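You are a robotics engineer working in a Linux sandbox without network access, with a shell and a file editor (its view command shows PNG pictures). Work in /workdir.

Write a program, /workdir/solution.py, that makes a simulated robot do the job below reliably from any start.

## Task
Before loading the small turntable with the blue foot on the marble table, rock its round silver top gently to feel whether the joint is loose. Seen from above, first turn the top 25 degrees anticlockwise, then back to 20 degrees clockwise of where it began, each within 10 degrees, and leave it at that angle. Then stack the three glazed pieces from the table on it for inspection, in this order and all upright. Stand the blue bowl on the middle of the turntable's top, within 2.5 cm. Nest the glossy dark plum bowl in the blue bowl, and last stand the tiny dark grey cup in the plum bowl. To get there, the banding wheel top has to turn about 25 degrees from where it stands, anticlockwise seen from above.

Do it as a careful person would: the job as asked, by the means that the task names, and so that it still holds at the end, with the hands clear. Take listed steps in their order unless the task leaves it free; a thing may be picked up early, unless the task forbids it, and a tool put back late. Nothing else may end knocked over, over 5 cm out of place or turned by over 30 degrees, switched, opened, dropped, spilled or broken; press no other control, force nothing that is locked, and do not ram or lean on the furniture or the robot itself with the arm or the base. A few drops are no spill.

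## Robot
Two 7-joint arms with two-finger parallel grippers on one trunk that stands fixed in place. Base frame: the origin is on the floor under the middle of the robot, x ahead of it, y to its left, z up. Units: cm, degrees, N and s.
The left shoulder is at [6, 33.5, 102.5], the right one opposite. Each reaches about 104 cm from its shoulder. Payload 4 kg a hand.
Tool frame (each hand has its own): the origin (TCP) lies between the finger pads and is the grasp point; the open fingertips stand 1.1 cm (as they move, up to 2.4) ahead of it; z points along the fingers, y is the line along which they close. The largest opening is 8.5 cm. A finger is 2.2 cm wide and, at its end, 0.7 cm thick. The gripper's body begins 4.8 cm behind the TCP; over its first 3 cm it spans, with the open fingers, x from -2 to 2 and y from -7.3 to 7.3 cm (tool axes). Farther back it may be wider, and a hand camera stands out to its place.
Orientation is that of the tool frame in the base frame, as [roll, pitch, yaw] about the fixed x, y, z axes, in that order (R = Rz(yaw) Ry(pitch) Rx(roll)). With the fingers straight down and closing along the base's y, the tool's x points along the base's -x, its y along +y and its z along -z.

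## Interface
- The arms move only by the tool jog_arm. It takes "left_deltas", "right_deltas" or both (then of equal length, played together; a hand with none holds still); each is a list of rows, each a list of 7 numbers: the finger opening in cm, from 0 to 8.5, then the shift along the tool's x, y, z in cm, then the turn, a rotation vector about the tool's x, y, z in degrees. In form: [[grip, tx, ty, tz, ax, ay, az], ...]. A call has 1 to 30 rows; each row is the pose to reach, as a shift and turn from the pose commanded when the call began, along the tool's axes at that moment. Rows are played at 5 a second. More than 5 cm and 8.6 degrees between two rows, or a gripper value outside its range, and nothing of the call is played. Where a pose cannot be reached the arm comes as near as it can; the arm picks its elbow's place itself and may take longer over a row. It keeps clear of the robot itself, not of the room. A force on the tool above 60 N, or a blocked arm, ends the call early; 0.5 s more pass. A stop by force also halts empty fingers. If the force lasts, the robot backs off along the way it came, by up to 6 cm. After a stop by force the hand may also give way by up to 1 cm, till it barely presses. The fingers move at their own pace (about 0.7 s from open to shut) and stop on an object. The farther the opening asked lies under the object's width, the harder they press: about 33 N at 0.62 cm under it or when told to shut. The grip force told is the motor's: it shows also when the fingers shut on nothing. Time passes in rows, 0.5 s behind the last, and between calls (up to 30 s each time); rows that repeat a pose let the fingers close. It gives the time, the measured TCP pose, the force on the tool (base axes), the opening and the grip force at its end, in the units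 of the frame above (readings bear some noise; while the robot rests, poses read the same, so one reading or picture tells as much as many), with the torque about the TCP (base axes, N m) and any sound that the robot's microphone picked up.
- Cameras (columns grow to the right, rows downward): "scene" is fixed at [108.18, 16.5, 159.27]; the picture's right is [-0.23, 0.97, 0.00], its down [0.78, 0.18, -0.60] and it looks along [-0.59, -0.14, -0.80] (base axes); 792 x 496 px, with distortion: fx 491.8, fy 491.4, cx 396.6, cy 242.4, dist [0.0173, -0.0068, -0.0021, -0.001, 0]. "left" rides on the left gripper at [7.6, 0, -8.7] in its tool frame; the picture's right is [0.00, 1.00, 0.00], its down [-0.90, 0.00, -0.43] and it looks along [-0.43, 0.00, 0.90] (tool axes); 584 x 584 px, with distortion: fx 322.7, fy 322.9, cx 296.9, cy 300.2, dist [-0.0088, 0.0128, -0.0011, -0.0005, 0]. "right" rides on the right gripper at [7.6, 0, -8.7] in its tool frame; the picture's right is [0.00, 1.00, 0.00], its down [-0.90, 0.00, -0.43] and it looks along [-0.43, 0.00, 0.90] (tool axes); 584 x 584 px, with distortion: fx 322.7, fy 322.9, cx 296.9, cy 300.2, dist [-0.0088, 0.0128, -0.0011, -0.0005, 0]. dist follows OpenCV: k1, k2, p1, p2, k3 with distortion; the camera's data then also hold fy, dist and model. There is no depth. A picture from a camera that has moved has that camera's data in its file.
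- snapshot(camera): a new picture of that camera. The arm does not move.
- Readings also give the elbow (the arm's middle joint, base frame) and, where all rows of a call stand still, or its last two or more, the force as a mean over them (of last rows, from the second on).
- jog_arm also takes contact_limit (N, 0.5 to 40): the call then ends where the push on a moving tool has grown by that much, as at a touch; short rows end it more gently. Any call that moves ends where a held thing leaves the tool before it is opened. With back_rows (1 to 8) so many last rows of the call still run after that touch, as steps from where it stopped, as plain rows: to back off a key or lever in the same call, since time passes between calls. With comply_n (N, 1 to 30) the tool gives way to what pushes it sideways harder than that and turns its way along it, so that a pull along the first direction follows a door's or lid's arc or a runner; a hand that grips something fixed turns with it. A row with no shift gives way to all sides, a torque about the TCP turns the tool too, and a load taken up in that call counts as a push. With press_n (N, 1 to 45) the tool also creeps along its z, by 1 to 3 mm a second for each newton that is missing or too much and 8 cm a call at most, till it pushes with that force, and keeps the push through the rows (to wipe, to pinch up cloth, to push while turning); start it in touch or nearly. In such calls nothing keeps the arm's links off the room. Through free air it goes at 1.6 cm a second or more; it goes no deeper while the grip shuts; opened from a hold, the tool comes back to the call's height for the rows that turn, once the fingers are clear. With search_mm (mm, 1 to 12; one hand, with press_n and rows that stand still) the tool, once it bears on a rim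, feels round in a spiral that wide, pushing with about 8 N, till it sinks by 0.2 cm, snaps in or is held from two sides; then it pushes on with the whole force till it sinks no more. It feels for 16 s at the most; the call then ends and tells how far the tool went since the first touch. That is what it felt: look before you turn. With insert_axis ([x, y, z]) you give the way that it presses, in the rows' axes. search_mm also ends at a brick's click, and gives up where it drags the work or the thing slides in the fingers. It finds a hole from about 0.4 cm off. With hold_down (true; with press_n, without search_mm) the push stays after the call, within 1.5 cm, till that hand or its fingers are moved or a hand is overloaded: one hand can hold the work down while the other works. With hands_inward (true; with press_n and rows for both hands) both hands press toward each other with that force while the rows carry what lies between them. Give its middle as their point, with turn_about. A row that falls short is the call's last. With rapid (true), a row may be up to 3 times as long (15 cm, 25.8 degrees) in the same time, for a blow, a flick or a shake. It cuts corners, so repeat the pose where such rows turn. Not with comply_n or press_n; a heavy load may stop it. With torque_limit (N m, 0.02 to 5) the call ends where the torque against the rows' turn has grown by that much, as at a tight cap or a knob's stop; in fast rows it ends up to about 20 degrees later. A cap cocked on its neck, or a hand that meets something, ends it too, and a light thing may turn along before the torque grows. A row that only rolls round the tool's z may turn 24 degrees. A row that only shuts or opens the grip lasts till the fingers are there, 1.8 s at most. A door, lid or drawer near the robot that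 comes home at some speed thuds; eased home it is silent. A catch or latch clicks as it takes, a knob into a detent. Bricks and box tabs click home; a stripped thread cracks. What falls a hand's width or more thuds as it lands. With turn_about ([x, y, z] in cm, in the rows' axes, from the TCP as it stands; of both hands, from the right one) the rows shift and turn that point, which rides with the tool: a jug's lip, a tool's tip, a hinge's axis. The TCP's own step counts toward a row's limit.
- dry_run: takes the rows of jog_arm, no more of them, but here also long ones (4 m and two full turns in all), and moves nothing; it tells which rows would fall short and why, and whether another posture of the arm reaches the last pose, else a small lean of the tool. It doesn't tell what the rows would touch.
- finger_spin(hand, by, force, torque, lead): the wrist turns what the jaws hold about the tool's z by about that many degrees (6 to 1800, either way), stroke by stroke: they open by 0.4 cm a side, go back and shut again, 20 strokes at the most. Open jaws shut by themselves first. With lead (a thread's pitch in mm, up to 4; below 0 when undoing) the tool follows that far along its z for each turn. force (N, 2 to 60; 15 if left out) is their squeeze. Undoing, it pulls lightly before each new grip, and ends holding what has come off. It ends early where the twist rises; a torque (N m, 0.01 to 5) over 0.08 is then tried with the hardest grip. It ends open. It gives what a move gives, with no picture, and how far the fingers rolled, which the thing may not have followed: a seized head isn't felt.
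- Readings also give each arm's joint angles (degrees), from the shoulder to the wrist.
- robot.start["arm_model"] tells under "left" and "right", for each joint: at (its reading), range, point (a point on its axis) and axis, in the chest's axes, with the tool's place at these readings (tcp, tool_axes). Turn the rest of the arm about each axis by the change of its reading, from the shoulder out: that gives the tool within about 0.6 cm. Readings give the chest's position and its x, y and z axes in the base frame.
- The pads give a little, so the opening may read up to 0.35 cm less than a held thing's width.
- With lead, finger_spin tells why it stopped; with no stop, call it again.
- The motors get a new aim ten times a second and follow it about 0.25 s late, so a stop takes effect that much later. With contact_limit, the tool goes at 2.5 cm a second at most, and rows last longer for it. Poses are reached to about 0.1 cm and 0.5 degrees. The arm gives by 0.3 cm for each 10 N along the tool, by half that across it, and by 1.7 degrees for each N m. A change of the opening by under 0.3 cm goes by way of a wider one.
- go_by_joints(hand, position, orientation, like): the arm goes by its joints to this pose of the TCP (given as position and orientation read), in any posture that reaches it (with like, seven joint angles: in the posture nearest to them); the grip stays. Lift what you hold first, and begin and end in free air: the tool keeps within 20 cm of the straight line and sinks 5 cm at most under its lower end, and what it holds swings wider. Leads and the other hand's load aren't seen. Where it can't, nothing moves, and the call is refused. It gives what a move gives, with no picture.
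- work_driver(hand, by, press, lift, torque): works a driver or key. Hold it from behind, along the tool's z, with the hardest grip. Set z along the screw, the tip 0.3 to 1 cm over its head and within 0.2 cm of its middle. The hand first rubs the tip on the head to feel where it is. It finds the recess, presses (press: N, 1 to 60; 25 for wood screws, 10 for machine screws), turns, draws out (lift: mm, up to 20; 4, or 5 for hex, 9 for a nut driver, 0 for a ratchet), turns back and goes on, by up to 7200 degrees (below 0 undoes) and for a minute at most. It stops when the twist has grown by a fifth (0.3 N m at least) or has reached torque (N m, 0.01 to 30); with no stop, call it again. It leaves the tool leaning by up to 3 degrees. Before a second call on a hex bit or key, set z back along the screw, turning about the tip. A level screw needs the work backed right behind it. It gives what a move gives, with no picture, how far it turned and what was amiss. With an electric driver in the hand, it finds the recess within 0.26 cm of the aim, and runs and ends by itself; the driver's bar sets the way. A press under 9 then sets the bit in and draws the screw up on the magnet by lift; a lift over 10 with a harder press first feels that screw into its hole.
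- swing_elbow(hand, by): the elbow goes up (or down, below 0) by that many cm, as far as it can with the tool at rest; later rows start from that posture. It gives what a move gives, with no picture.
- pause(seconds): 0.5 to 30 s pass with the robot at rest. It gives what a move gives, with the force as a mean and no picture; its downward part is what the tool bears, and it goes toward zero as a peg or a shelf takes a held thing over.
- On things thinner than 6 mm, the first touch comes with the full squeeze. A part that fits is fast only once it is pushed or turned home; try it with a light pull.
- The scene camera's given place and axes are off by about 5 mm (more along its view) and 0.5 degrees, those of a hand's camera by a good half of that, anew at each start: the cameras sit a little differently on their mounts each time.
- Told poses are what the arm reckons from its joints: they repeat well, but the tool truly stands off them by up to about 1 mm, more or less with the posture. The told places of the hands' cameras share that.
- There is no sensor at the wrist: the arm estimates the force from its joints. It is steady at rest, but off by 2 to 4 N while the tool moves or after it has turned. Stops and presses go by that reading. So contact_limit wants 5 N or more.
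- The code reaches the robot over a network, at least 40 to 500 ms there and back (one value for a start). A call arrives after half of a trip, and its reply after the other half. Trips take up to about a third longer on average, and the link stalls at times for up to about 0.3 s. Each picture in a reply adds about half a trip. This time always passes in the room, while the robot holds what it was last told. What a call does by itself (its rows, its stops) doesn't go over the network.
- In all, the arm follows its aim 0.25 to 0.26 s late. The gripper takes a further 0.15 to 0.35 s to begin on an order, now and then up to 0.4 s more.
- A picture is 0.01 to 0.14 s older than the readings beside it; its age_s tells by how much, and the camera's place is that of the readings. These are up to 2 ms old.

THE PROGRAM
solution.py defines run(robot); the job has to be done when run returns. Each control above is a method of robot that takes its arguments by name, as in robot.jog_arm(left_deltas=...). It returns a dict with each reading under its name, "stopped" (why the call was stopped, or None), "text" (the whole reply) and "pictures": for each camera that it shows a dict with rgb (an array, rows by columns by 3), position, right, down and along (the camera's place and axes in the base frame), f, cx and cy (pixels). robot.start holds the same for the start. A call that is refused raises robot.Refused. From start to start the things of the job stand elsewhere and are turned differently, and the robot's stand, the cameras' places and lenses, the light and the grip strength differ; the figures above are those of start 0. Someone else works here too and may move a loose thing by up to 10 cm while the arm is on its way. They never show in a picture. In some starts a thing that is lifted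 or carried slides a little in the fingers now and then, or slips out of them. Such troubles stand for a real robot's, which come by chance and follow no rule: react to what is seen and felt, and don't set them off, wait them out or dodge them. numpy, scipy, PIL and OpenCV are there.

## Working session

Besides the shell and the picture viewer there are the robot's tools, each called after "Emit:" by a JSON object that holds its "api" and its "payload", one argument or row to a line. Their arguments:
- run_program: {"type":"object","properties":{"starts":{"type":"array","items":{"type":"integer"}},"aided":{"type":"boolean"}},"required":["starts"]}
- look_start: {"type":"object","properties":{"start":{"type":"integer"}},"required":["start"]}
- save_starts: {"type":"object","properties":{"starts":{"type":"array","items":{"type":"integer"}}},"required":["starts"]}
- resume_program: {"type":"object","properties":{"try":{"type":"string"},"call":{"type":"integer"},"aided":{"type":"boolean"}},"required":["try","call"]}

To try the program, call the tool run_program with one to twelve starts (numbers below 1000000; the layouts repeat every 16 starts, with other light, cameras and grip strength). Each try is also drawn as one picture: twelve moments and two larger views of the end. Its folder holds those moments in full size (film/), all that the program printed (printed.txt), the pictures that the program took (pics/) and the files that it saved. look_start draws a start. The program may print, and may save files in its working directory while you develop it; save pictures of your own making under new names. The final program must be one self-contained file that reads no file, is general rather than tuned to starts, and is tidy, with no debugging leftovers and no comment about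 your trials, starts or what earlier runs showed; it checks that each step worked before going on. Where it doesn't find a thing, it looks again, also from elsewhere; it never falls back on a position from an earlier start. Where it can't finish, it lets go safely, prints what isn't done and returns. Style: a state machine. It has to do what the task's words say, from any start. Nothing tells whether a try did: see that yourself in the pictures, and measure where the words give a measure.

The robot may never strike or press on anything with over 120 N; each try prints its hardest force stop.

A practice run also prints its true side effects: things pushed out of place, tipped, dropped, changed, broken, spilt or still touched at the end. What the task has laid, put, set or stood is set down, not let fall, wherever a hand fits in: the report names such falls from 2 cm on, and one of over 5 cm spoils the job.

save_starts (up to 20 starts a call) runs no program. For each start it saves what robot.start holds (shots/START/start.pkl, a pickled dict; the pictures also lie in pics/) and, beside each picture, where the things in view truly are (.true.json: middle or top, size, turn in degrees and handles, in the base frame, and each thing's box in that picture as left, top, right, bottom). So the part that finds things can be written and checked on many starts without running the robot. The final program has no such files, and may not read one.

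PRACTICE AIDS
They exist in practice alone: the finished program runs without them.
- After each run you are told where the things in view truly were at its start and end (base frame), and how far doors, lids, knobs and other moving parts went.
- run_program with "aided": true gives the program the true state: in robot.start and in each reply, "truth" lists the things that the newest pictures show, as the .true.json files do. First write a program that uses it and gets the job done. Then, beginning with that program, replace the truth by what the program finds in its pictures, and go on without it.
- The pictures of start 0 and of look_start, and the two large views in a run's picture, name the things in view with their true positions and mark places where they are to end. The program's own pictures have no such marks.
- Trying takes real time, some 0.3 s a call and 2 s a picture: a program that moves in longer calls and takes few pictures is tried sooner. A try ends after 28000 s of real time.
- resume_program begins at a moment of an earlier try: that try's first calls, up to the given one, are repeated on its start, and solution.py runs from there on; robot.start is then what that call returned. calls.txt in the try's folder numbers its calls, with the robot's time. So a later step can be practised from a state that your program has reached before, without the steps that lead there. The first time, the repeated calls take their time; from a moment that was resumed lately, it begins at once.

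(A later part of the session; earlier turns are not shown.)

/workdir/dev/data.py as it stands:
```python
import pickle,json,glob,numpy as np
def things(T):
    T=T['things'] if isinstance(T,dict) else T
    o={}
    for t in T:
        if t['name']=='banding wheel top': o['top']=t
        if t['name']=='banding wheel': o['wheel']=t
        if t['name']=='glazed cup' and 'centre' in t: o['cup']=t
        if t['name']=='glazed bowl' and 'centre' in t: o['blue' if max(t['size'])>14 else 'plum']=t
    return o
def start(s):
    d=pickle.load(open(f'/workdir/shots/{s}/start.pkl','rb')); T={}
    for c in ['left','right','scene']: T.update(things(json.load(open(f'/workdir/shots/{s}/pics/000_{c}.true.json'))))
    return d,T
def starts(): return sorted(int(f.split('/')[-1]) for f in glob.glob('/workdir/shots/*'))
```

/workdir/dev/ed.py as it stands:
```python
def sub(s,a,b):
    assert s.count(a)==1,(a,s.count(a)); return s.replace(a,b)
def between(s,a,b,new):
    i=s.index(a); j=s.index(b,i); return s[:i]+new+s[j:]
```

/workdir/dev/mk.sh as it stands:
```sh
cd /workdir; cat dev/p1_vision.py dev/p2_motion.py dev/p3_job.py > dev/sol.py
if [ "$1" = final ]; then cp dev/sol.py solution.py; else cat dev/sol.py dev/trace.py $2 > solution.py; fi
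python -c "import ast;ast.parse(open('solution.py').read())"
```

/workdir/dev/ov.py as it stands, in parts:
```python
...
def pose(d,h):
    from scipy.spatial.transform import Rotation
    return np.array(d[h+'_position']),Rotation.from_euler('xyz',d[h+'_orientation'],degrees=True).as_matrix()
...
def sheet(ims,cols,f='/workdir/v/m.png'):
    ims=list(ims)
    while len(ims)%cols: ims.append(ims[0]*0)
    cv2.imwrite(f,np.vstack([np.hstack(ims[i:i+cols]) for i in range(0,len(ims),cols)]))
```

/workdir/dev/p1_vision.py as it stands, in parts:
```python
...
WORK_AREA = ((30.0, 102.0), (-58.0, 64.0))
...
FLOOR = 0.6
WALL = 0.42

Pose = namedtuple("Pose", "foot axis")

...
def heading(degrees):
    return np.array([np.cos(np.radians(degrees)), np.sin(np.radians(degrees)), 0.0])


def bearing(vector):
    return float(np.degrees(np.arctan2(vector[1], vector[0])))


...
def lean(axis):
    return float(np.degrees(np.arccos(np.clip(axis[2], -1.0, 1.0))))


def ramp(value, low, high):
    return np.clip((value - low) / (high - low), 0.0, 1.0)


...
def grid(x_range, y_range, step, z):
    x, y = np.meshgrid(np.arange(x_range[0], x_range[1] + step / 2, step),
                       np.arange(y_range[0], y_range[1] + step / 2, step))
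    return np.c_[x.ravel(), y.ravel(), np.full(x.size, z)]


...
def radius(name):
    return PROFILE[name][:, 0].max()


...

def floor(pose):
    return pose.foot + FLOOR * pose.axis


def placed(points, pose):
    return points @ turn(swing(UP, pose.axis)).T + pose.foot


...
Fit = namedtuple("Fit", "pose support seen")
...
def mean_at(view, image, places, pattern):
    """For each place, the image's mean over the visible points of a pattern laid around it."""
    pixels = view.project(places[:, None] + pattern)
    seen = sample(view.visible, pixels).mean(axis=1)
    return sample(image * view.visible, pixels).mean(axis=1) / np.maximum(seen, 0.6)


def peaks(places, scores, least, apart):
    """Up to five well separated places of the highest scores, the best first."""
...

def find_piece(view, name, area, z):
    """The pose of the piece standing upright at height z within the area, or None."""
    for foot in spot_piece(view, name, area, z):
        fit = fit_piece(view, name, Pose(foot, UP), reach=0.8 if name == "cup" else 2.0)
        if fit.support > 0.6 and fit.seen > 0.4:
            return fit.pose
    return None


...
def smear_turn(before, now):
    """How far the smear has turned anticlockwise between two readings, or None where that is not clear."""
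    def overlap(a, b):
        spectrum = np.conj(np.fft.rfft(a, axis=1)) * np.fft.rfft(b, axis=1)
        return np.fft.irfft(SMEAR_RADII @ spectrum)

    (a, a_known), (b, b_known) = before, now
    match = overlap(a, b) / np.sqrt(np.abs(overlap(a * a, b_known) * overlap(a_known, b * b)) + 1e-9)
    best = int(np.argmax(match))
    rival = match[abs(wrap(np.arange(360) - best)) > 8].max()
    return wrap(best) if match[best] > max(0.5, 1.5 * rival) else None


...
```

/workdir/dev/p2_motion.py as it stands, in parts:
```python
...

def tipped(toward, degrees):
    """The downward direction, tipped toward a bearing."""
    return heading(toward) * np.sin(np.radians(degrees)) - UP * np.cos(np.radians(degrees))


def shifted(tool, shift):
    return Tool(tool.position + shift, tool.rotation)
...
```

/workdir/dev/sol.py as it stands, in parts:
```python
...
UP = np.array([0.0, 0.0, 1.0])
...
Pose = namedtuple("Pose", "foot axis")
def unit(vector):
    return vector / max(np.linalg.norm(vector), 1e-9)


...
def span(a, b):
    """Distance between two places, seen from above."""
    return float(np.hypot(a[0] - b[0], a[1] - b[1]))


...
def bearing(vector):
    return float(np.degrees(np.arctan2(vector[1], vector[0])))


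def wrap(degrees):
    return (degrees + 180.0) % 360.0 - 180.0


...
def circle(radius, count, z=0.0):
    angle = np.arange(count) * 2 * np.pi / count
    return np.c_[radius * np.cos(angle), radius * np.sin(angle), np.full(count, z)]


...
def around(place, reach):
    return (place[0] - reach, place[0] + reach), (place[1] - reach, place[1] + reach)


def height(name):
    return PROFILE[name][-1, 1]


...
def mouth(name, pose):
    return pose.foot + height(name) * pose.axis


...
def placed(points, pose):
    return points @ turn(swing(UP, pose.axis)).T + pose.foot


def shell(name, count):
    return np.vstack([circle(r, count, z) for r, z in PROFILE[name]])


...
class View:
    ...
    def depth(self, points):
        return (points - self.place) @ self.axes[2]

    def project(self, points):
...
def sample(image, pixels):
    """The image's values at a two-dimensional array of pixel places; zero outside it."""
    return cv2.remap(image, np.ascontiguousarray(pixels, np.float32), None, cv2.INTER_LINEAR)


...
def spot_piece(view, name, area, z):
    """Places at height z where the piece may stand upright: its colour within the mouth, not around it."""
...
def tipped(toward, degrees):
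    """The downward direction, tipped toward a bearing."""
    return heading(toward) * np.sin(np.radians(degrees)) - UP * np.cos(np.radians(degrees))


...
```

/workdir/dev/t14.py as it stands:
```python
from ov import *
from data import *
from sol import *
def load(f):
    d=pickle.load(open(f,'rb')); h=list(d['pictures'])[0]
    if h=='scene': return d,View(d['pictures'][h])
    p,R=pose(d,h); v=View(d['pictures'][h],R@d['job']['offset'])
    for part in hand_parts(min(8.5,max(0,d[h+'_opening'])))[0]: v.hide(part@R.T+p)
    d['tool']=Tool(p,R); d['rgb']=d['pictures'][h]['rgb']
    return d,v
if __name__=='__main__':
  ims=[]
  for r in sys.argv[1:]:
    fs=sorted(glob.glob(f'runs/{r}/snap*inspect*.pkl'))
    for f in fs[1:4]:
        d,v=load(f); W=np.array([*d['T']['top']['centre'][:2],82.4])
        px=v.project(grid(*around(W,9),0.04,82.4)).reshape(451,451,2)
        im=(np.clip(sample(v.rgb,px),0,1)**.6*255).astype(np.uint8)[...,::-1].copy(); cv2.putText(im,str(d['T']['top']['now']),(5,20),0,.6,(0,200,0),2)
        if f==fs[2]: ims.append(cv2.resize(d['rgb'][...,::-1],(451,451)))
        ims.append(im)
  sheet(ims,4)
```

Emit:
{"api": "run_program", "payload": {
  "starts": [0,1,2,4,5,7],
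  "aided": true
}}

```text
start 0: the program ran to its end; ended at 64 s after 32 calls; force stops 0; side effects: grey cup tipped; grey cup was dropped, not set down; glazed cup was let fall 4 cm into its place; picture: runs/015_start0/film.png
truly, at the start (base frame, cm): banding wheel top middle [60.0, 1.0, 81.7], turned to 90.0 degrees (shut 0.0, open 360.0); glazed bowl middle [56.8, -25.0, 79.1], turned -97.0 degrees; banding wheel plate top [60.0, 1.0, 82.4], turned 180.0 degrees; glazed bowl middle [81.7, -9.6, 78.8], turned -121.0 degrees; glazed bowl top [56.8, -25.0, 76.6], turned -97.0 degrees; glazed cup middle [51.1, 31.0, 78.3], turned 139.0 degrees; plum bowl top [81.7, -9.6, 76.6], turned -121.0 degrees; calliper wing nut middle [50.5, -42.0, 77.4], turned to 0.0 degrees (shut 0.0, open 180.0); banding wheel middle [60.0, 1.0, 78.1], turned 90.0 degrees; calliper leg middle [57.9, -39.7, 76.6], turned to 0.0 degrees (shut 0.0, open 60.0); wooden callipers middle [59.3, -43.8, 76.9], turned 180.0 degrees
truly, at the end (base frame, cm): banding wheel top middle [60.0, 1.0, 81.7], turned to 90.0 degrees (shut 0.0, open 360.0); glazed bowl middle [56.8, -25.0, 79.1], turned -97.0 degrees; banding wheel plate top [60.0, 1.0, 82.4], turned 180.0 degrees; glazed bowl middle [81.7, -9.6, 78.8], turned -121.0 degrees; glazed bowl top [56.8, -25.0, 76.6], turned -97.0 degrees; glazed cup middle [63.2, 26.6, 78.2], turned 152.0 degrees; plum bowl top [81.7, -9.6, 76.6], turned -121.0 degrees; stirring stick middle [82.9, 22.0, 85.3], turned -177.0 degrees; glaze brush middle [82.1, 23.0, 85.4], turned -174.0 degrees; glaze jar lid middle [83.0, 37.0, 84.4], turned -90.0 degrees; glaze jar middle [83.0, 37.0, 80.4], turned -90.0 degrees; brush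 beaker middle [85.0, 23.0, 80.8], turned 180.0 degrees; bisque tile middle [80.0, 52.0, 76.4], turned -176.0 degrees; banding wheel middle [60.0, 1.0, 78.1], turned 90.0 degrees; calliper wing nut middle [50.5, -42.0, 77.4], turned to 0.0 degrees (shut 0.0, open 180.0); calliper leg middle [57.9, -39.7, 76.6], turned to 0.0 degrees (shut 0.0, open 60.0)
truly, parts that move: banding wheel top turns from 0 (shut) to 360 (open) degrees: 90 at the start, 90 to 90 on the way, 90 at the end; calliper wing nut turns from 0 (shut) to 180 (open) degrees: 0 at the start, 0 to 0 on the way, 0 at the end; calliper leg turns from 0 (shut) to 60 (open) degrees: 0 at the start, 0 to 0 on the way, 0 at the end

start 1: the program ran to its end; ended at 67 s after 31 calls; force stops 0; side effects: grey cup was dropped, not set down; glazed cup was let fall 5 cm into its place; picture: runs/015_start1/film.png
truly, at the start (base frame, cm): banding wheel top middle [55.0, 1.0, 81.7], turned to 90.0 degrees (shut 0.0, open 360.0); glazed bowl middle [59.3, -27.8, 79.1], turned 166.0 degrees; banding wheel plate top [55.0, 1.0, 82.4], turned 180.0 degrees; glazed bowl middle [83.7, -14.6, 78.8], turned 72.0 degrees; glazed bowl top [59.3, -27.8, 76.6], turned 166.0 degrees; glazed cup middle [66.3, 38.5, 78.3], turned -79.0 degrees; plum bowl top [83.7, -14.6, 76.6], turned 72.0 degrees; banding wheel middle [55.0, 1.0, 78.1], turned 90.0 degrees; calliper leg middle [52.9, -39.7, 76.6], turned to 0.0 degrees (shut 0.0, open 60.0); calliper wing nut middle [45.5, -42.0, 77.4], turned to 0.0 degrees (shut 0.0, open 180.0); wooden callipers middle [54.3, -43.8, 76.9], turned 180.0 degrees; stirring stick middle [77.9, 22.0, 85.3], turned -177.0 degrees; lid middle [85.0,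 -41.0, 104.7], turned -100.0 degrees; glaze brush middle [77.1, 23.0, 85.4], turned -174.0 degrees; wine glass middle [72.0, -51.0, 85.7], turned 180.0 degrees; white wine bottle middle [85.0, -41.0, 90.8], turned -100.0 degrees
truly, at the end (base frame, cm): banding wheel top middle [55.0, 1.0, 81.7], turned to 90.0 degrees (shut 0.0, open 360.0); glazed bowl middle [59.3, -27.8, 79.1], turned 166.0 degrees; banding wheel plate top [55.0, 1.0, 82.4], turned 180.0 degrees; glazed bowl middle [83.7, -14.6, 78.8], turned 72.0 degrees; glazed bowl top [59.3, -27.8, 76.6], turned 166.0 degrees; glazed cup middle [58.7, 27.9, 78.3], turned -52.0 degrees; plum bowl top [83.7, -14.6, 76.6], turned 72.0 degrees; glaze jar lid middle [78.0, 37.0, 84.4], turned -90.0 degrees; stirring stick middle [77.9, 22.0, 85.3], turned -177.0 degrees; glaze brush middle [77.1, 23.0, 85.4], turned -174.0 degrees; glaze jar middle [78.0, 37.0, 80.4], turned -90.0 degrees; brush beaker middle [80.0, 23.0, 80.8], turned 180.0 degrees; bisque tile middle [75.0, 52.0, 76.4], turned -176.0 degrees; calliper wing nut middle [45.5, -42.0, 77.4], turned to 0.0 degrees (shut 0.0, open 180.0); banding wheel middle [55.0, 1.0, 78.1], turned 90.0 degrees; calliper leg middle [52.9, -39.7, 76.6], turned to 0.0 degrees (shut 0.0, open 60.0)
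truly, parts that move: banding wheel top turns from 0 (shut) to 360 (open) degrees: 90 at the start, 90 to 90 on the way, 90 at the end; calliper leg turns from 0 (shut) to 60 (open) degrees: 0 at the start, 0 to 0 on the way, 0 at the end; calliper wing nut turns from 0 (shut) to 180 (open) degrees: 0 at the start, 0 to 0 on the way, 0 at the end

start 2: the program ran to its end; ended at 67 s after 31 calls; force stops 0; side effects: grey cup tipped; picture: runs/015_start2/film.png
truly, at the start (base frame, cm): banding wheel top middle [50.0, 1.0, 81.7], turned to 90.0 degrees (shut 0.0, open 360.0); glazed bowl middle [62.0, -30.2, 79.1], turned -91.0 degrees; banding wheel plate top [50.0, 1.0, 82.4], turned 180.0 degrees; glazed bowl middle [77.2, -11.1, 78.8], turned 137.0 degrees; glazed bowl top [62.0, -30.2, 76.6], turned -91.0 degrees; glazed cup middle [53.9, 40.4, 78.3], turned -14.0 degrees; plum bowl top [77.2, -11.1, 76.6], turned 137.0 degrees; stirring stick middle [72.9, 22.0, 85.3], turned -177.0 degrees; glaze brush middle [72.1, 23.0, 85.4], turned -174.0 degrees; glaze jar lid middle [73.0, 37.0, 84.4], turned -90.0 degrees; calliper leg middle [47.9, -39.7, 76.6], turned to 0.0 degrees (shut 0.0, open 60.0); calliper wing nut middle [40.5, -42.0, 77.4], turned to 0.0 degrees (shut 0.0, open 180.0); banding wheel middle [50.0, 1.0, 78.1], turned 90.0 degrees; brush beaker middle [75.0, 23.0, 80.8], turned -180.0 degrees; glaze jar middle [73.0, 37.0, 80.4], turned -90.0 degrees; wooden callipers middle [49.3, -43.8, 76.9], turned -180.0 degrees
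truly, at the end (base frame, cm): banding wheel top middle [50.0, 1.0, 81.7], turned to 90.0 degrees (shut 0.0, open 360.0); glazed bowl middle [62.0, -30.2, 79.1], turned -91.0 degrees; banding wheel plate top [50.0, 1.0, 82.4], turned 180.0 degrees; glazed bowl middle [77.2, -11.1, 78.8], turned 137.0 degrees; glazed bowl top [62.0, -30.2, 76.6], turned -91.0 degrees; glazed cup middle [70.8, 27.5, 78.2], turned -33.0 degrees; plum bowl top [77.2, -11.1, 76.6], turned 137.0 degrees; glaze jar lid middle [73.0, 37.0, 84.4], turned -90.0 degrees; stirring stick middle [72.9, 22.0, 85.3], turned -177.0 degrees; glaze brush middle [72.1, 23.0, 85.4], turned -174.0 degrees; glaze jar middle [73.0, 37.0, 80.4], turned -90.0 degrees; brush beaker middle [75.0, 23.0, 80.8], turned 180.0 degrees; round paintbrush middle [86.5, 46.6, 82.7], turned 175.0 degrees; round-end wooden modelling tool middle [87.5, 46.1, 83.2], turned -159.0 degrees; wedge-end wooden modelling tool middle [88.8, 46.4, 83.7], turned 177.0 degrees; bisque tile middle [70.0, 52.0, 76.4], turned -176.0 degrees
truly, parts that move: banding wheel top turns from 0 (shut) to 360 (open) degrees: 90 at the start, 90 to 90 on the way, 90 at the end; calliper leg turns from 0 (shut) to 60 (open) degrees: 0 at the start, 0 to 0 on the way, 0 at the end; calliper wing nut turns from 0 (shut) to 180 (open) degrees: 0 at the start, 0 to 0 on the way, 0 at the end

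start 4: the program ran to its end; ended at 63 s after 31 calls; force stops 0; side effects: grey cup tipped; grey cup was dropped, not set down; glazed cup was let fall 5 cm into its place; picture: runs/015_start4/film.png
truly, at the start (base frame, cm): banding wheel top middle [55.0, 6.0, 81.7], turned to 90.0 degrees (shut 0.0, open 360.0); glazed bowl middle [54.4, -24.0, 79.1], turned -92.0 degrees; banding wheel plate top [55.0, 6.0, 82.4], turned 180.0 degrees; glazed bowl middle [76.8, -8.0, 78.8], turned 43.0 degrees; glazed bowl top [54.4, -24.0, 76.6], turned -92.0 degrees; glazed cup middle [51.7, 43.9, 78.3], turned -2.0 degrees; plum bowl top [76.8, -8.0, 76.6], turned 43.0 degrees; banding wheel middle [55.0, 6.0, 78.1], turned 90.0 degrees; stirring stick middle [77.9, 27.0, 85.3], turned -177.0 degrees; glaze brush middle [77.1, 28.0, 85.4], turned -174.0 degrees; glaze jar lid middle [78.0, 42.0, 84.4], turned -90.0 degrees; calliper wing nut middle [45.5, -37.0, 77.4], turned to 0.0 degrees (shut 0.0, open 180.0); calliper leg middle [52.9, -34.7, 76.6], turned to 0.0 degrees (shut 0.0, open 60.0); brush beaker middle [80.0, 28.0, 80.8], turned 180.0 degrees; glaze jar middle [78.0, 42.0, 80.4], turned -90.0 degrees; wooden callipers middle [54.3, -38.8, 76.9], turned 180.0 degrees
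truly, at the end (base frame, cm): banding wheel top middle [55.0, 6.0, 81.7], turned to 90.0 degrees (shut 0.0, open 360.0); glazed bowl middle [54.4, -24.0, 79.1], turned -92.0 degrees; banding wheel plate top [55.0, 6.0, 82.4], turned 180.0 degrees; glazed bowl middle [76.8, -8.0, 78.8], turned 43.0 degrees; glazed bowl top [54.4, -24.0, 76.6], turned -92.0 degrees; glazed cup middle [54.7, 35.8, 78.2], turned 24.0 degrees; plum bowl top [76.8, -8.0, 76.6], turned 43.0 degrees; glaze jar lid middle [78.0, 42.0, 84.4], turned -90.0 degrees; stirring stick middle [77.9, 27.0, 85.3], turned -177.0 degrees; glaze brush middle [77.1, 28.0, 85.4], turned -174.0 degrees; glaze jar middle [78.0, 42.0, 80.4], turned -90.0 degrees; brush beaker middle [80.0, 28.0, 80.8], turned 180.0 degrees; calliper wing nut middle [45.5, -37.0, 77.4], turned to 0.0 degrees (shut 0.0, open 180.0); bisque tile middle [75.0, 57.0, 76.4], turned -176.0 degrees; calliper leg middle [52.9, -34.7, 76.6], turned to 0.0 degrees (shut 0.0, open 60.0); wooden callipers middle [54.3, -38.8, 76.9], turned 180.0 degrees
truly, parts that move: banding wheel top turns from 0 (shut) to 360 (open) degrees: 90 at the start, 90 to 90 on the way, 90 at the end; calliper wing nut turns from 0 (shut) to 180 (open) degrees: 0 at the start, 0 to 0 on the way, 0 at the end; calliper leg turns from 0 (shut) to 60 (open) degrees: 0 at the start, 0 to 0 on the way, 0 at the end

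start 5: the program crashed; ended at 47 s after 20 calls; force stops 0; side effects: grey cup tipped; grey cup is still touched; picture: runs/015_start5/film.png
truly, at the start (base frame, cm): banding wheel top middle [55.0, -4.0, 81.7], turned to 90.0 degrees (shut 0.0, open 360.0); glazed bowl middle [65.7, -31.6, 79.1], turned -170.0 degrees; banding wheel plate top [55.0, -4.0, 82.4], turned 180.0 degrees; glazed bowl middle [85.2, -21.9, 78.8], turned 56.0 degrees; glazed bowl top [65.7, -31.6, 76.6], turned -170.0 degrees; glazed cup middle [62.3, 29.5, 78.3], turned -58.0 degrees; plum bowl top [85.2, -21.9, 76.6], turned 56.0 degrees; calliper wing nut middle [45.5, -47.0, 77.4], turned to 0.0 degrees (shut 0.0, open 180.0); calliper leg middle [52.9, -44.7, 76.6], turned to 0.0 degrees (shut 0.0, open 60.0); wooden callipers middle [54.3, -48.8, 76.9], turned 180.0 degrees; banding wheel middle [55.0, -4.0, 78.1], turned 90.0 degrees; wine glass middle [72.0, -56.0, 85.7], turned 180.0 degrees; stirring stick middle [77.9, 17.0, 85.3], turned -177.0 degrees; lid middle [85.0, -46.0, 104.7], turned -100.0 degrees; glaze brush middle [77.1, 18.0, 85.4], turned -174.0 degrees
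truly, at the end (base frame, cm): banding wheel top middle [55.0, -4.0, 81.7], turned to 90.0 degrees (shut 0.0, open 360.0); glazed bowl middle [65.7, -31.6, 79.1], turned -170.0 degrees; banding wheel plate top [55.0, -4.0, 82.4], turned 180.0 degrees; glazed bowl middle [85.2, -21.9, 78.8], turned 56.0 degrees; glazed bowl top [65.7, -31.6, 76.6], turned -170.0 degrees; glazed cup middle [52.5, 25.1, 92.7], turned -15.0 degrees; plum bowl top [85.2, -21.9, 76.6], turned 56.0 degrees; stirring stick middle [77.9, 17.0, 85.3], turned -177.0 degrees; glaze brush middle [77.1, 18.0, 85.4], turned -174.0 degrees; glaze jar lid middle [78.0, 32.0, 84.4], turned -90.0 degrees; glaze jar middle [78.0, 32.0, 80.4], turned -90.0 degrees; brush beaker middle [80.0, 18.0, 80.8], turned 180.0 degrees; banding wheel middle [55.0, -4.0, 78.1], turned 90.0 degrees; calliper wing nut middle [45.5, -47.0, 77.4], turned to 0.0 degrees (shut 0.0, open 180.0); bisque tile middle [75.0, 47.0, 76.4], turned -176.0 degrees; calliper leg middle [52.9, -44.7, 76.6], turned to 0.0 degrees (shut 0.0, open 60.0)
truly, parts that move: banding wheel top turns from 0 (shut) to 360 (open) degrees: 90 at the start, 90 to 90 on the way, 90 at the end; calliper wing nut turns from 0 (shut) to 180 (open) degrees: 0 at the start, 0 to 0 on the way, 0 at the end; calliper leg turns from 0 (shut) to 60 (open) degrees: 0 at the start, 0 to 0 on the way, 0 at the end
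Traceback (most recent call last):
  File "solution.py", line 1248, in run
    arm.move(Tool(P + UP * 10, R), STEADY); arm.move(Tool(P + UP * 1.5, R), STEADY); arm.set_grip(8.5); j.held = None
                                            ~~~~~~~~^^^^^^^^^^^^^^^^^^^^^^^^^^^^^^^
  File "solution.py", line 600, in move
    raise Snag(f"the {self.name} arm did not get where it should: {stopped or 'it fell short'}")
<run_path>.Snag: the left arm did not get where it should: it fell short

start 7: the program ran to its end; ended at 65 s after 31 calls; force stops 0; side effects: grey cup was dropped, not set down; glazed cup was let fall 5 cm into its place; picture: runs/015_start7/film.png
truly, at the start (base frame, cm): banding wheel top middle [55.0, 1.0, 81.7], turned to 90.0 degrees (shut 0.0, open 360.0); glazed bowl middle [48.2, -28.0, 79.1], turned -83.0 degrees; banding wheel plate top [55.0, 1.0, 82.4], turned 180.0 degrees; glazed bowl middle [67.9, -16.1, 78.8], turned -5.0 degrees; glazed bowl top [48.2, -28.0, 76.6], turned -83.0 degrees; glazed cup middle [54.2, 31.8, 78.3], turned -112.0 degrees; plum bowl top [67.9, -16.1, 76.6], turned -5.0 degrees; calliper wing nut middle [45.5, -42.0, 77.4], turned to 0.0 degrees (shut 0.0, open 180.0); calliper leg middle [52.9, -39.7, 76.6], turned to 0.0 degrees (shut 0.0, open 60.0); wooden callipers middle [54.3, -43.8, 76.9], turned 180.0 degrees; banding wheel middle [55.0, 1.0, 78.1], turned 90.0 degrees; wine glass middle [72.0, -51.0, 85.7], turned 180.0 degrees; stirring stick middle [77.9, 22.0, 85.3], turned -177.0 degrees; glaze brush middle [77.1, 23.0, 85.4], turned -174.0 degrees; rubber stamp middle [51.0, -60.0, 79.5], turned -90.0 degrees
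truly, at the end (base frame, cm): banding wheel top middle [55.0, 1.0, 81.7], turned to 90.0 degrees (shut 0.0, open 360.0); glazed bowl middle [48.2, -28.0, 79.1], turned -83.0 degrees; banding wheel plate top [55.0, 1.0, 82.4], turned 180.0 degrees; glazed bowl middle [67.9, -16.1, 78.8], turned -5.0 degrees; glazed bowl top [48.2, -28.0, 76.6], turned -83.0 degrees; glazed cup middle [56.5, 24.5, 78.3], turned -125.0 degrees; plum bowl top [67.9, -16.1, 76.6], turned -5.0 degrees; stirring stick middle [77.9, 22.0, 85.3], turned -177.0 degrees; glaze brush middle [77.1, 23.0, 85.4], turned -174.0 degrees; glaze jar lid middle [78.0, 37.0, 84.4], turned -90.0 degrees; brush beaker middle [80.0, 23.0, 80.8], turned 180.0 degrees; glaze jar middle [78.0, 37.0, 80.4], turned -90.0 degrees; banding wheel middle [55.0, 1.0, 78.1], turned 90.0 degrees; calliper wing nut middle [45.5, -42.0, 77.4], turned to 0.0 degrees (shut 0.0, open 180.0); calliper leg middle [52.9, -39.7, 76.6], turned to 0.0 degrees (shut 0.0, open 60.0); bisque tile middle [75.0, 52.0, 76.4], turned -176.0 degrees
truly, parts that move: banding wheel top turns from 0 (shut) to 360 (open) degrees: 90 at the start, 90 to 90 on the way, 90 at the end; calliper wing nut turns from 0 (shut) to 180 (open) degrees: 0 at the start, 0 to 0 on the way, 0 at the end; calliper leg turns from 0 (shut) to 60 (open) degrees: 0 at the start, 0 to 0 on the way, 0 at the end
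```

```bash
cd /workdir && grep -n "left the tool" -B4 -A2 runs/015_start2/log.txt | cut -c1-200; sed -n '/^PICK_UP/,+12p' runs/015_start2/log.txt | cut -c1-170; tail -3 runs/015_start5/log.txt | cut -c1-200; for s in 0 1 2 4 7; do grep -o "cup=([^)]*)" runs/015_start$s/log.txt | tail -1; done
cat > dev/t30.py <<'E'
from t14 import *
ims=[]
for r in sys.argv[1:]:
  for f in sorted(glob.glob('runs/'+r+'*')):
    d,v=load(f); c=np.array(d['T']['cup']['centre']); u=v.project(c); r=5*v.focal[0]/v.depth(c); S=100/r
    M=np.array([[S,0,-(u[0]-r)*S],[0,S,-(u[1]-r)*S]])
    ims.append(cv2.warpAffine(np.ascontiguousarray((np.clip(v.rgb,0,1)**.6*255)[...,::-1]).astype(np.uint8),M,(200,200)))
sheet(ims,5)
E
python dev/t30.py 015_start{0,1,2,4}/snap*lying
```

```text
PICK_UP cup
  12 jog_ l t=24.0 P=[53.51,40.14,79.63] o=7.04 F=[0.3,-0.1,-1.3] J6,7=[13.6,105.6] 
  13 snap l t=24.0 
    > follow_piece True cup@[53.82 40.38 78.3 ] lean 0.0 err [-0.08 -0.02 -0.  ] true 0
  14 jog_ l t=26.4 P=[53.51,40.15,79.66] o=4.76 F=[0.9,-1.0,-0.4] J6,7=[13.7,105.5] cup=([53.9,40.4,78.3],-13.0,0) 
  15 jog_ l t=28.3 P=[53.51,40.2,81.66] o=4.76 F=[2.7,0.3,-1.3] J6,7=[17.6,108.1] cup=([53.9,40.4,80.3],-13.0,0) 
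  16 jog_ l t=31.2 P=[53.55,40.23,95.67] o=4.76 F=[1.4,0.2,-1.8] J6,7=[42.3,126.9] cup=([54.0,40.4,94.3],-13.0,0) 
  17 jog_ l t=36.4 P=[50.88,28.0,93.53] o=4.76 F=[1.0,-1.8,0.6] J6,7=[-7.4,151.3] cup=([51.8,27.2,92.8],28.0,68) 
  18 jog_ l t=38.6 P=[50.85,27.89,84.92] o=4.76 F=[0.4,-1.5,-0.1] J6,7=[-20.9,149.8] cup=([51.8,27.1,84.2],28.0,68) 
  19 jog_ l t=40.5 P=[50.95,27.93,84.93] o=8.52 F=[0.7,-1.5,1.1] J6,7=[-20.6,149.8] cup=([70.8,27.6,78.2],-33.0,83) 
  20 jog_ l t=42.4 P=[50.84,27.96,97.57] o=8.52 F=[-0.2,-2.8,1.4] J6,7=[0.7,137.7] cup=([70.8,27.5,78.2],-33.0,83) 
  21 paus r t=45.2 P=[40.01,-35.99,110.02] o=8.52 F=[-0.1,1.1,-4.1] J6,7=[83.7,137.0] 
  22 snap s t=45.2 
  18 jog_ l t=43.8 P=[51.53,25.05,93.52] o=4.75 F=[-1.5,0.0,-2.5] J6,7=[-32.1,7.2] cup=([52.7,25.4,92.6],-17.0,54) 
  19 jog_ l t=46.1 P=[51.35,24.77,93.55] o=4.75 F=[-0.4,0.0,-4.3] J6,7=[-33.0,2.2] cup=([52.5,25.1,92.6],-15.0,55) 
  20 jog_ l t=47.2 P=[51.37,24.76,93.56] o=4.75 F=[-0.8,0.3,-3.9] J6,7=[-33.0,2.2] cup=([52.5,25.1,92.7],-15.0,55) 
cup=([63.2,26.6,78.2],152.0,83)
cup=([58.7,27.9,78.3],-52.0,0)
cup=([70.8,27.5,78.2],-33.0,83)
cup=([54.7,35.8,78.2],24.0,83)
cup=([56.5,24.5,78.3],-125.0,0)
```

View /workdir/v/m.png

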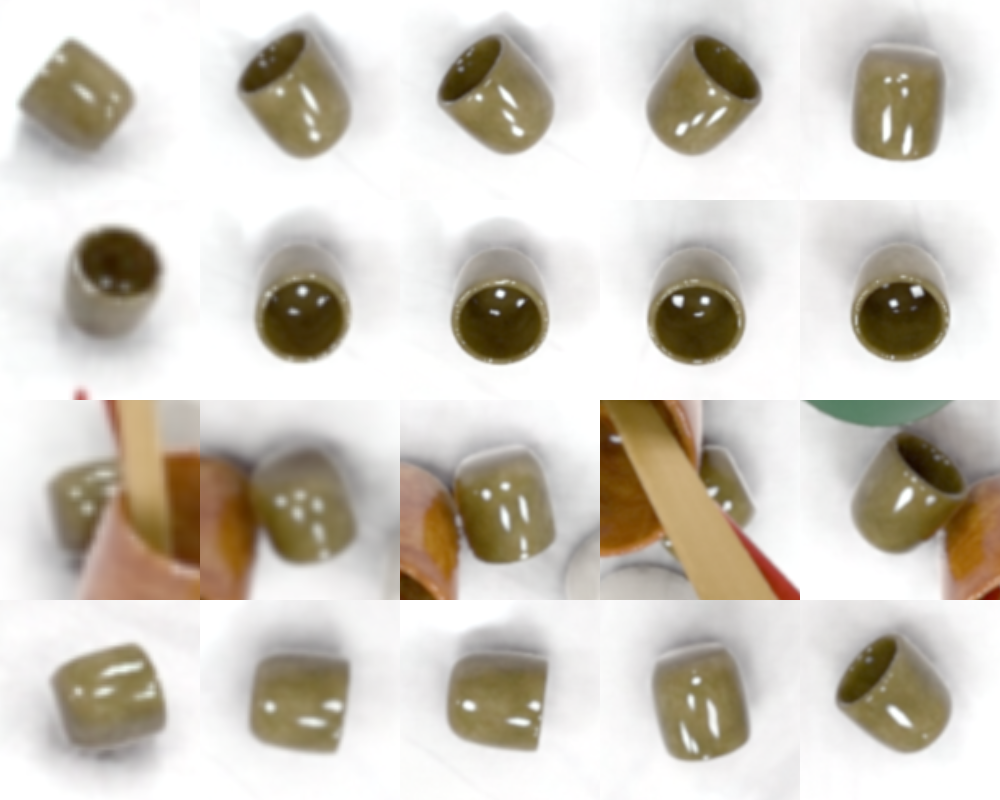

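```bash
cd /workdir && cat > dev/t31.py <<'E'
from t14 import *
import time
np.set_printoptions(precision=2,suppress=True,linewidth=200)
LYING=83.
def resting(middle,axis): return Pose(middle-height("cup")/2*axis,axis)
AX=[UP,unit(-UP+[1e-3,0,0])]+[-tipped(b+180,LYING) for b in range(0,360,10)]
def match_cup(view, pose, reach):
    middle = pose.foot + height("cup") / 2 * pose.axis
    per_cm = view.focal[0] / view.depth(middle)
    step=0.125
    size = int(3.9 / step); margin=int(reach/step)
    u=np.arange(-size-margin,size+margin+1)*step*per_cm
    pixels = view.project(middle) + np.stack(np.meshgrid(u,u),-1)
    shade = np.log(cv2.morphologyEx(sample(view.rgb[...,1],pixels),cv2.MORPH_OPEN,np.ones((5,5),np.uint8))+0.05)
    vis = sample(view.visible,pixels)
    shade = shade*vis + (1-vis)*-0.4
    model=np.zeros((2*size+1,)*2,np.float32)
    def paint(points,value):
        p=(view.project(placed(points,pose))-view.project(middle))/(step*per_cm)+size
        cv2.fillConvexPoly(model,cv2.convexHull(np.rint(16*p).astype(np.int32)),value,shift=4)
    paint(shell("cup",24)*[.94,.94,1],-FL if pose.axis[2]>.9 else -1.0)
    if pose.axis@(view.place-mouth("cup",pose))>0: paint(circle(2.0,24,height("cup")),-1.6)
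    m=cv2.matchTemplate(shade,model,cv2.TM_CCOEFF_NORMED)
    _,score,_,at=cv2.minMaxLoc(m)
    ray=middle+((np.array(at)-margin)*step)@view.axes[:2]-view.place
    return score, resting(view.place+ray*(middle[2]-view.place[2])/ray[2],pose.axis)
FL=.6
if __name__=='__main__':
  up=[]
  for r in sys.argv[1:]:
    for f in sorted(glob.glob('runs/'+r+'*')):
        if 'scene' in f: continue
        d,v=load(f); T=d['T']['cup']; c=np.array(T['centre'])
        if v.at(v.visible,c)[0]<.5: continue
        t=time.time(); R=[match_cup(v,resting(c+[.5,-.4,0],a),1.5) for a in AX]; s=np.array([x[0] for x in R]); k=2+np.argmax(s[2:])
        b=bearing(AX[k]); riv=max(s[i] for i in range(2,38) if abs(wrap(bearing(AX[i])-b))>35)
        p=R[np.argmax(s)][1]; e=p.foot+2.3*p.axis-c
        if T['tilt']<20: up.append([s[0],s[0]-s[1:].max(),np.linalg.norm(e)])
        else: print(f[5:28],T['yaw'],'up/inv',s[:2],f'lying {s[k]:.2f} at {b:.0f} rival {riv:.2f}',e[:2],'spot',[round(span(x,c),1) for x in spot_piece(v,'cup',around(c,30),76)][:3])
  print(len(up),np.percentile(up,[0,5,50,100],axis=0).T,time.time()-t)
E
python dev/t31.py "015*/snap*lying" "01[124]*/snap*findpiece-cup" "01[124]*/snap*approach-cup"
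```

```text
015_start0/snap025_left 152.0 up/inv [0.75 0.8 ] lying 0.94 at -120 rival 0.86 [ 0.04 -0.08] spot [18.2, 1.3, 17.9]
015_start0/snap027_left 152.0 up/inv [0.76 0.79] lying 0.93 at -120 rival 0.85 [ 0.05 -0.04] spot [1.7]
015_start0/snap029_left 152.0 up/inv [0.79 0.81] lying 0.93 at -120 rival 0.86 [ 0.07 -0.05] spot [1.9, 18.8]
015_start0/snap032_left 152.0 up/inv [0.85 0.89] lying 0.92 at -120 rival 0.86 [0.02 0.09] spot [14.8]
015_start2/snap024_left -33.0 up/inv [0.58 0.51] lying 0.58 at -50 rival 0.56 [ 0.53 -1.17] spot []
015_start2/snap026_left -33.0 up/inv [0.65 0.56] lying 0.65 at -40 rival 0.64 [ 0.26 -1.18] spot [0.6]
015_start2/snap028_left -33.0 up/inv [0.23 0.21] lying 0.24 at -70 rival 0.20 [-1.02 -0.38] spot [6.5]
015_start2/snap031_left -33.0 up/inv [0.57 0.6 ] lying 0.67 at 40 rival 0.63 [ 0.35 -0.06] spot [1.3]
015_start4/snap024_left 24.0 up/inv [0.83 0.87] lying 0.91 at 120 rival 0.90 [ 0.03 -0.13] spot []
015_start4/snap026_left 24.0 up/inv [0.84 0.88] lying 0.90 at 20 rival 0.89 [-0.52 -0.31] spot [13.9, 0.8]
015_start4/snap028_left 24.0 up/inv [0.83 0.89] lying 0.92 at 120 rival 0.87 [ 0.02 -0.12] spot []
015_start4/snap031_left 24.0 up/inv [0.77 0.81] lying 0.93 at 120 rival 0.87 [-0.02  0.13] spot [1.8, 13.2, 12.0]
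014_start211/snap122_le -13.0 up/inv [0.13 0.34] lying 0.41 at 170 rival 0.40 [-1.18 -2.18] spot [38.2, 30.2, 39.9]
014_start211/snap124_le -13.0 up/inv [-0.01  0.27] lying 0.41 at -140 rival 0.35 [-0.33 -0.06] spot [31.4, 27.6, 27.8]
014_start211/snap126_le -13.0 up/inv [0.23 0.38] lying 0.44 at 160 rival 0.44 [-1.44 -2.18] spot [31.1]
014_start211/snap128_le -13.0 up/inv [0.19 0.37] lying 0.45 at 150 rival 0.42 [-1.18 -2.23] spot []
014_start211/snap130_le -13.0 up/inv [0.77 0.88] lying 0.89 at -20 rival 0.86 [-0.87  0.19] spot [1.9, 29.2]
014_start211/snap136_le -13.0 up/inv [0.79 0.87] lying 0.90 at 80 rival 0.85 [-0.05  0.02] spot [0.8]
014_start211/snap146_le -13.0 up/inv [0.13 0.34] lying 0.40 at 170 rival 0.40 [-1.2  -2.17] spot [41.2, 38.2, 30.2]
014_start211/snap148_le -13.0 up/inv [-0.01  0.29] lying 0.41 at -140 rival 0.36 [-0.35  0.06] spot [31.1, 27.8, 27.6]
014_start211/snap150_le -13.0 up/inv [0.78 0.88] lying 0.89 at -20 rival 0.86 [-0.86  0.19] spot [1.8]
014_start211/snap154_le -13.0 up/inv [0.19 0.37] lying 0.46 at 150 rival 0.43 [-1.32 -2.27] spot [12.4]
014_start211/snap156_le -13.0 up/inv [0.79 0.87] lying 0.90 at 80 rival 0.85 [-0.05  0.02] spot [0.8]
014_start211/snap176_le -54.0 up/inv [0.2  0.42] lying 0.55 at -140 rival 0.45 [-0.01  0.47] spot [4.0, 30.7, 40.0]
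014_start211/snap184_le -54.0 up/inv [0.21 0.44] lying 0.57 at -130 rival 0.46 [-0.18  0.8 ] spot [4.0, 30.4, 40.0]
014_start211/snap192_le -54.0 up/inv [0.2  0.42] lying 0.56 at -130 rival 0.44 [-0.19  0.8 ] spot [40.0, 4.0, 30.7]
014_start211/snap200_le -54.0 up/inv [0.2  0.42] lying 0.55 at -130 rival 0.44 [-0.18  0.8 ] spot [3.2, 30.7, 39.5]
014_start211/snap208_le -54.0 up/inv [0.2  0.43] lying 0.56 at -140 rival 0.46 [-0.01  0.47] spot [4.0, 30.7, 40.0]
014_start211/snap216_le -54.0 up/inv [0.21 0.43] lying 0.56 at -140 rival 0.46 [-0.02  0.47] spot [3.2, 30.7, 40.0]
014_start211/snap140_le -13.0 up/inv [0.86 0.84] lying 0.86 at -100 rival 0.86 [0.08 0.09] spot [0.6]
014_start211/snap159_le -13.0 up/inv [0.87 0.88] lying 0.94 at 80 rival 0.87 [-0.02  0.12] spot [0.0, 10.5]
014_start211/snap179_le -54.0 up/inv [0.82 0.84] lying 0.94 at -150 rival 0.87 [-0.02 -0.03] spot [1.3, 20.5]
014_start211/snap187_le -54.0 up/inv [0.82 0.84] lying 0.94 at -150 rival 0.87 [0.07 0.06] spot [1.3, 20.5]
014_start211/snap195_le -54.0 up/inv [0.82 0.84] lying 0.94 at -150 rival 0.88 [0.03 0.03] spot [1.3, 20.4]
014_start211/snap203_le -54.0 up/inv [0.82 0.84] lying 0.94 at -150 rival 0.88 [0.05 0.06] spot [1.3, 20.4]
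014_start211/snap211_le -54.0 up/inv [0.82 0.84] lying 0.94 at -150 rival 0.87 [0.09 0.07] spot [1.3, 20.5]
014_start211/snap219_le -54.0 up/inv [0.82 0.84] lying 0.94 at -150 rival 0.88 [0. 0.] spot [1.3, 20.5]
87 [[ 0.3   0.92  0.95  0.96]
 [-0.22  0.02  0.08  0.12]
 [ 0.01  0.04  0.14  1.99]] 0.038841962814331055
```

```bash
cd /workdir/dev && python - <<'E'
from ed import *
s=open('p1_vision.py').read()
s=sub(s,'''def bearing(vector):''','''def tipped(toward, degrees):
    """The downward direction, tipped toward a bearing."""
    return heading(toward) * np.sin(np.radians(degrees)) - UP * np.cos(np.radians(degrees))


def bearing(vector):''')
s=sub(s,'''WALL = 0.42
''','''WALL = 0.42
LYING_LEAN = 83.0  # Of the cup on its side.
''')
s=sub(s,'''def floor(pose):''','''def waist(name, pose):
    return pose.foot + height(name) / 2 * pose.axis


def floor(pose):''')
s=sub(s,'''def placed(points, pose):''','''def resting(name, spot, axis):
    """The pose of a piece that stands or lies over a spot on the table."""
    return Pose(spot + height(name) / 2 * (UP - axis), axis)


def lying(toward):
    return tipped(toward, 180.0 - LYING_LEAN)


def fallen(pose):
    return lean(pose.axis) > 45.0


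def placed(points, pose):''')
s=sub(s,'''def find_piece(view, name, area, z):
    """The pose of the piece standing upright at height z within the area, or None."""
    for foot in spot_piece(view, name, area, z):
''','''def match_cup(view, guess):
    """Shift a pose of the cup along the table till its grey body and its dark mouth best match the picture."""
    step, half, margin = 0.125, 31, 16
    middle = waist("cup", guess)
    centre, scale = view.project(middle), step * view.focal[0] / view.depth(middle)
    ticks = np.arange(-half - margin, half + margin + 1) * scale
    pixels = centre + np.stack(np.meshgrid(ticks, ticks), axis=-1)
    r, g, b = cv2.split(cv2.morphologyEx(sample(view.rgb, pixels), cv2.MORPH_OPEN, np.ones((5, 5), np.uint8)))
    darkness = -np.log(g + 0.05) * sample(view.visible, pixels) * (r < 1.8 * g + 0.01) * (b < 1.3 * r + 0.01)
    parts = [(shell("cup", 24) * [0.94, 0.94, 1.0], 1.0 if fallen(guess) else 0.6)]
    if guess.axis @ (view.place - mouth("cup", guess)) > 0.0:
        parts.append((circle(2.0, 24, height("cup")), 1.6))
    model = np.zeros((2 * half + 1, 2 * half + 1), np.float32)
    for points, shade in parts:
        corners = (view.project(placed(points, guess)) - centre) / scale + half
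        cv2.fillConvexPoly(model, cv2.convexHull(np.rint(16 * corners).astype(np.int32)), shade, shift=4)
    _, score, _, best = cv2.minMaxLoc(cv2.matchTemplate(darkness, model, cv2.TM_CCOEFF_NORMED))
    ray = middle + step * (np.array(best) - margin) @ view.axes[:2] - view.place
    shift = view.place + ray * (middle[2] - view.place[2]) / ray[2] - middle
    return Fit(Pose(guess.foot + shift, guess.axis), score, 1.0)


def cup_at(views, spot):
    """How the cup rests near a spot on the table, judged by all these pictures: upright, lying or upside down."""
    axes = [UP, *map(lying, range(0, 360, 10)), tipped(0.0, 0.1)]
    options = [[match_cup(view, resting("cup", spot, axis)) for view in views] for axis in axes]
    return max(max(options, key=lambda fits: sum(fit.support ** 5 for fit in fits)), key=lambda fit: fit.support)


def find_piece(view, name, area, z):
    """The pose of the piece at height z within the area, or None. Only the cup is found when fallen over."""
    feet = spot_piece(view, name, area, z)
    for foot in feet if name == "cup" else ():
        fit = cup_at([view], foot)
        if fit.support > 0.85:
            return fit.pose
    for foot in feet:
''')
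s=sub(s,'match[best] > max(0.5, 1.5 * rival)','match[best] > rival + 0.24')
open('p1_vision.py','w').write(s)

s=open('p2_motion.py').read()
s=sub(s,'''def tipped(toward, degrees):
    """The downward direction, tipped toward a bearing."""
    return heading(toward) * np.sin(np.radians(degrees)) - UP * np.cos(np.radians(degrees))


''','')
open('p2_motion.py','w').write(s)
E
cd .. && bash dev/mk.sh dev && cat > dev/t32.py <<'E'
from t14 import *
import time,sol
np.set_printoptions(precision=2,suppress=True,linewidth=200)
def spot2(view,area,z,mid=2.9,rin=.7,out=1.5):
    name='cup'; size=radius(name)
    likeness = view.likeness(name)
    feet = grid(*area, 0.6, z)
    feet = feet[mean_at(view, likeness, feet, circle(0.5 * size, 5, mid)) > 0.2]
    if not len(feet): return feet,np.zeros(0)
    within = mean_at(view, likeness, feet, np.vstack([circle(rin * size, 14, mid), circle(0.35 * size, 7, mid)]))
    scores = within - mean_at(view, likeness, feet, circle(size + out, 20, mid))
    ground = np.maximum.reduce([view.likeness(stuff) for stuff in ("pale", "blue", "plum")])
    return feet,scores*ramp(mean_at(view, ground, feet, circle(size + 1.8, 16)), 0.2, 0.5)
up=[];fp=[]
for r in sys.argv[1:]:
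    for f in sorted(glob.glob('runs/'+r+'*')):
        d,v=load(f); T=d['T']['cup']; c=np.array(T['centre'])
        if v.at(v.visible,c)[0]<.5: continue
        area=WORK_AREA if 'scene' in f else around(c,30)
        o=''
        for kw in (dict(mid=4.6,out=.8),dict(mid=3.2,out=1.5)):
            feet,sc=spot2(v,area,76,**kw); near=np.linalg.norm(feet[:,:2]-c[:2],axis=1)<3.2
            P=peaks(feet,sc,.3,2.33); k=[i for i,p in enumerate(P) if span(p,c)<3.2]
            o+=f' | {sc[near].max(initial=0):.2f} rank {k[:1]} off {span(P[k[0]],c) if k else 9:.1f}'
        if 'scene' not in f:
            fits=[(cup_at([v],p),p) for p in P]; fp+=[x.support for x,p in fits if span(p,c)>4]
            o+=str([(round(x.support,2),round(lean(x.pose.axis)),round(bearing(x.pose.axis))) for x,p in fits if span(p,c)<3.2][:1])
        if T['tilt']>20: print(f[5:28],T['yaw'],o)
        else: up.append((sc[near].max(initial=0),k[0] if k else 9,span(P[k[0]],c) if k else 9))
print(len(up),np.percentile(up,[0,5,50,95,100],axis=0).T,'fp',np.percentile(fp,[50,95,100]))
E
python dev/t32.py "015*/snap*lying" "01[124]*/snap0*findpiece-cup" "014_start211/snap1[2-7]*findpiece-cup"
```

```text
015_start0/snap023_scen 152.0  | 0.39 rank [3] off 2.4 | 0.41 rank [3] off 2.1
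015_start0/snap025_left 152.0  | 0.44 rank [1] off 1.3 | 0.58 rank [0] off 1.3[(0.92, 83, -120)]
015_start0/snap027_left 152.0  | 0.48 rank [0] off 1.7 | 0.60 rank [0] off 1.3[(0.91, 83, -120)]
015_start0/snap029_left 152.0  | 0.57 rank [0] off 1.9 | 0.63 rank [0] off 1.3[(0.92, 83, -120)]
015_start0/snap032_left 152.0  | 0.40 rank [1] off 0.6 | 0.39 rank [2] off 0.6[(0.92, 83, -120)]
015_start2/snap022_scen -33.0  | 0.25 rank [] off 9.0 | 0.26 rank [] off 9.0
015_start2/snap024_left -33.0  | 0.33 rank [0] off 0.0 | 0.36 rank [1] off 0.6[(0.7, 83, 40)]
015_start2/snap026_left -33.0  | 0.45 rank [0] off 0.6 | 0.57 rank [0] off 0.8[(0.74, 83, 40)]
015_start2/snap028_left -33.0  | 0.17 rank [] off 9.0 | 0.16 rank [] off 9.0[]
015_start2/snap031_left -33.0  | 0.44 rank [0] off 1.3 | 0.53 rank [0] off 1.2[(0.76, 83, 40)]
015_start4/snap022_scen 24.0  | 0.30 rank [] off 9.0 | 0.31 rank [1] off 0.5
015_start4/snap024_left 24.0  | 0.38 rank [2] off 0.8 | 0.38 rank [3] off 0.6[(0.9, 83, 120)]
015_start4/snap026_left 24.0  | 0.40 rank [1] off 0.8 | 0.41 rank [1] off 0.6[(0.91, 83, 20)]
015_start4/snap028_left 24.0  | 0.37 rank [0] off 0.6 | 0.36 rank [0] off 0.8[(0.92, 83, 120)]
015_start4/snap031_left 24.0  | 0.56 rank [0] off 1.8 | 0.55 rank [0] off 1.2[(0.91, 83, 120)]
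014_start211/snap120_sc -13.0  | 0.32 rank [] off 9.0 | 0.39 rank [] off 9.0
014_start211/snap122_le -13.0  | 0.22 rank [] off 9.0 | 0.21 rank [] off 9.0[]
014_start211/snap124_le -13.0  | 0.33 rank [] off 9.0 | 0.35 rank [] off 9.0[]
014_start211/snap126_le -13.0  | 0.14 rank [] off 9.0 | 0.16 rank [] off 9.0[]
014_start211/snap128_le -13.0  | 0.18 rank [] off 9.0 | 0.19 rank [] off 9.0[]
014_start211/snap130_le -13.0  | 0.50 rank [0] off 1.9 | 0.54 rank [1] off 1.3[(0.89, 83, -20)]
014_start211/snap136_le -13.0  | 0.49 rank [0] off 0.8 | 0.48 rank [0] off 0.8[(0.9, 83, 80)]
014_start211/snap143_sc -13.0  | 0.33 rank [] off 9.0 | 0.41 rank [] off 9.0
014_start211/snap146_le -13.0  | 0.21 rank [] off 9.0 | 0.21 rank [] off 9.0[]
014_start211/snap148_le -13.0  | 0.31 rank [] off 9.0 | 0.33 rank [] off 9.0[]
014_start211/snap150_le -13.0  | 0.49 rank [0] off 1.8 | 0.53 rank [0] off 1.3[(0.89, 83, -20)]
014_start211/snap154_le -13.0  | 0.16 rank [] off 9.0 | 0.17 rank [] off 9.0[]
014_start211/snap156_le -13.0  | 0.48 rank [0] off 0.8 | 0.48 rank [0] off 0.8[(0.91, 83, 70)]
014_start211/snap174_sc -54.0  | 0.49 rank [1] off 2.7 | 0.52 rank [1] off 2.3
014_start211/snap176_le -54.0  | 0.54 rank [] off 9.0 | 0.71 rank [0] off 2.7[(0.74, 83, -150)]
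88 [[0.44 0.66 0.91 0.96 0.99]
 [0.   0.   0.   0.   9.  ]
 [0.   0.14 0.83 2.21 9.  ]] fp [0.54 0.66 0.7 ]
```

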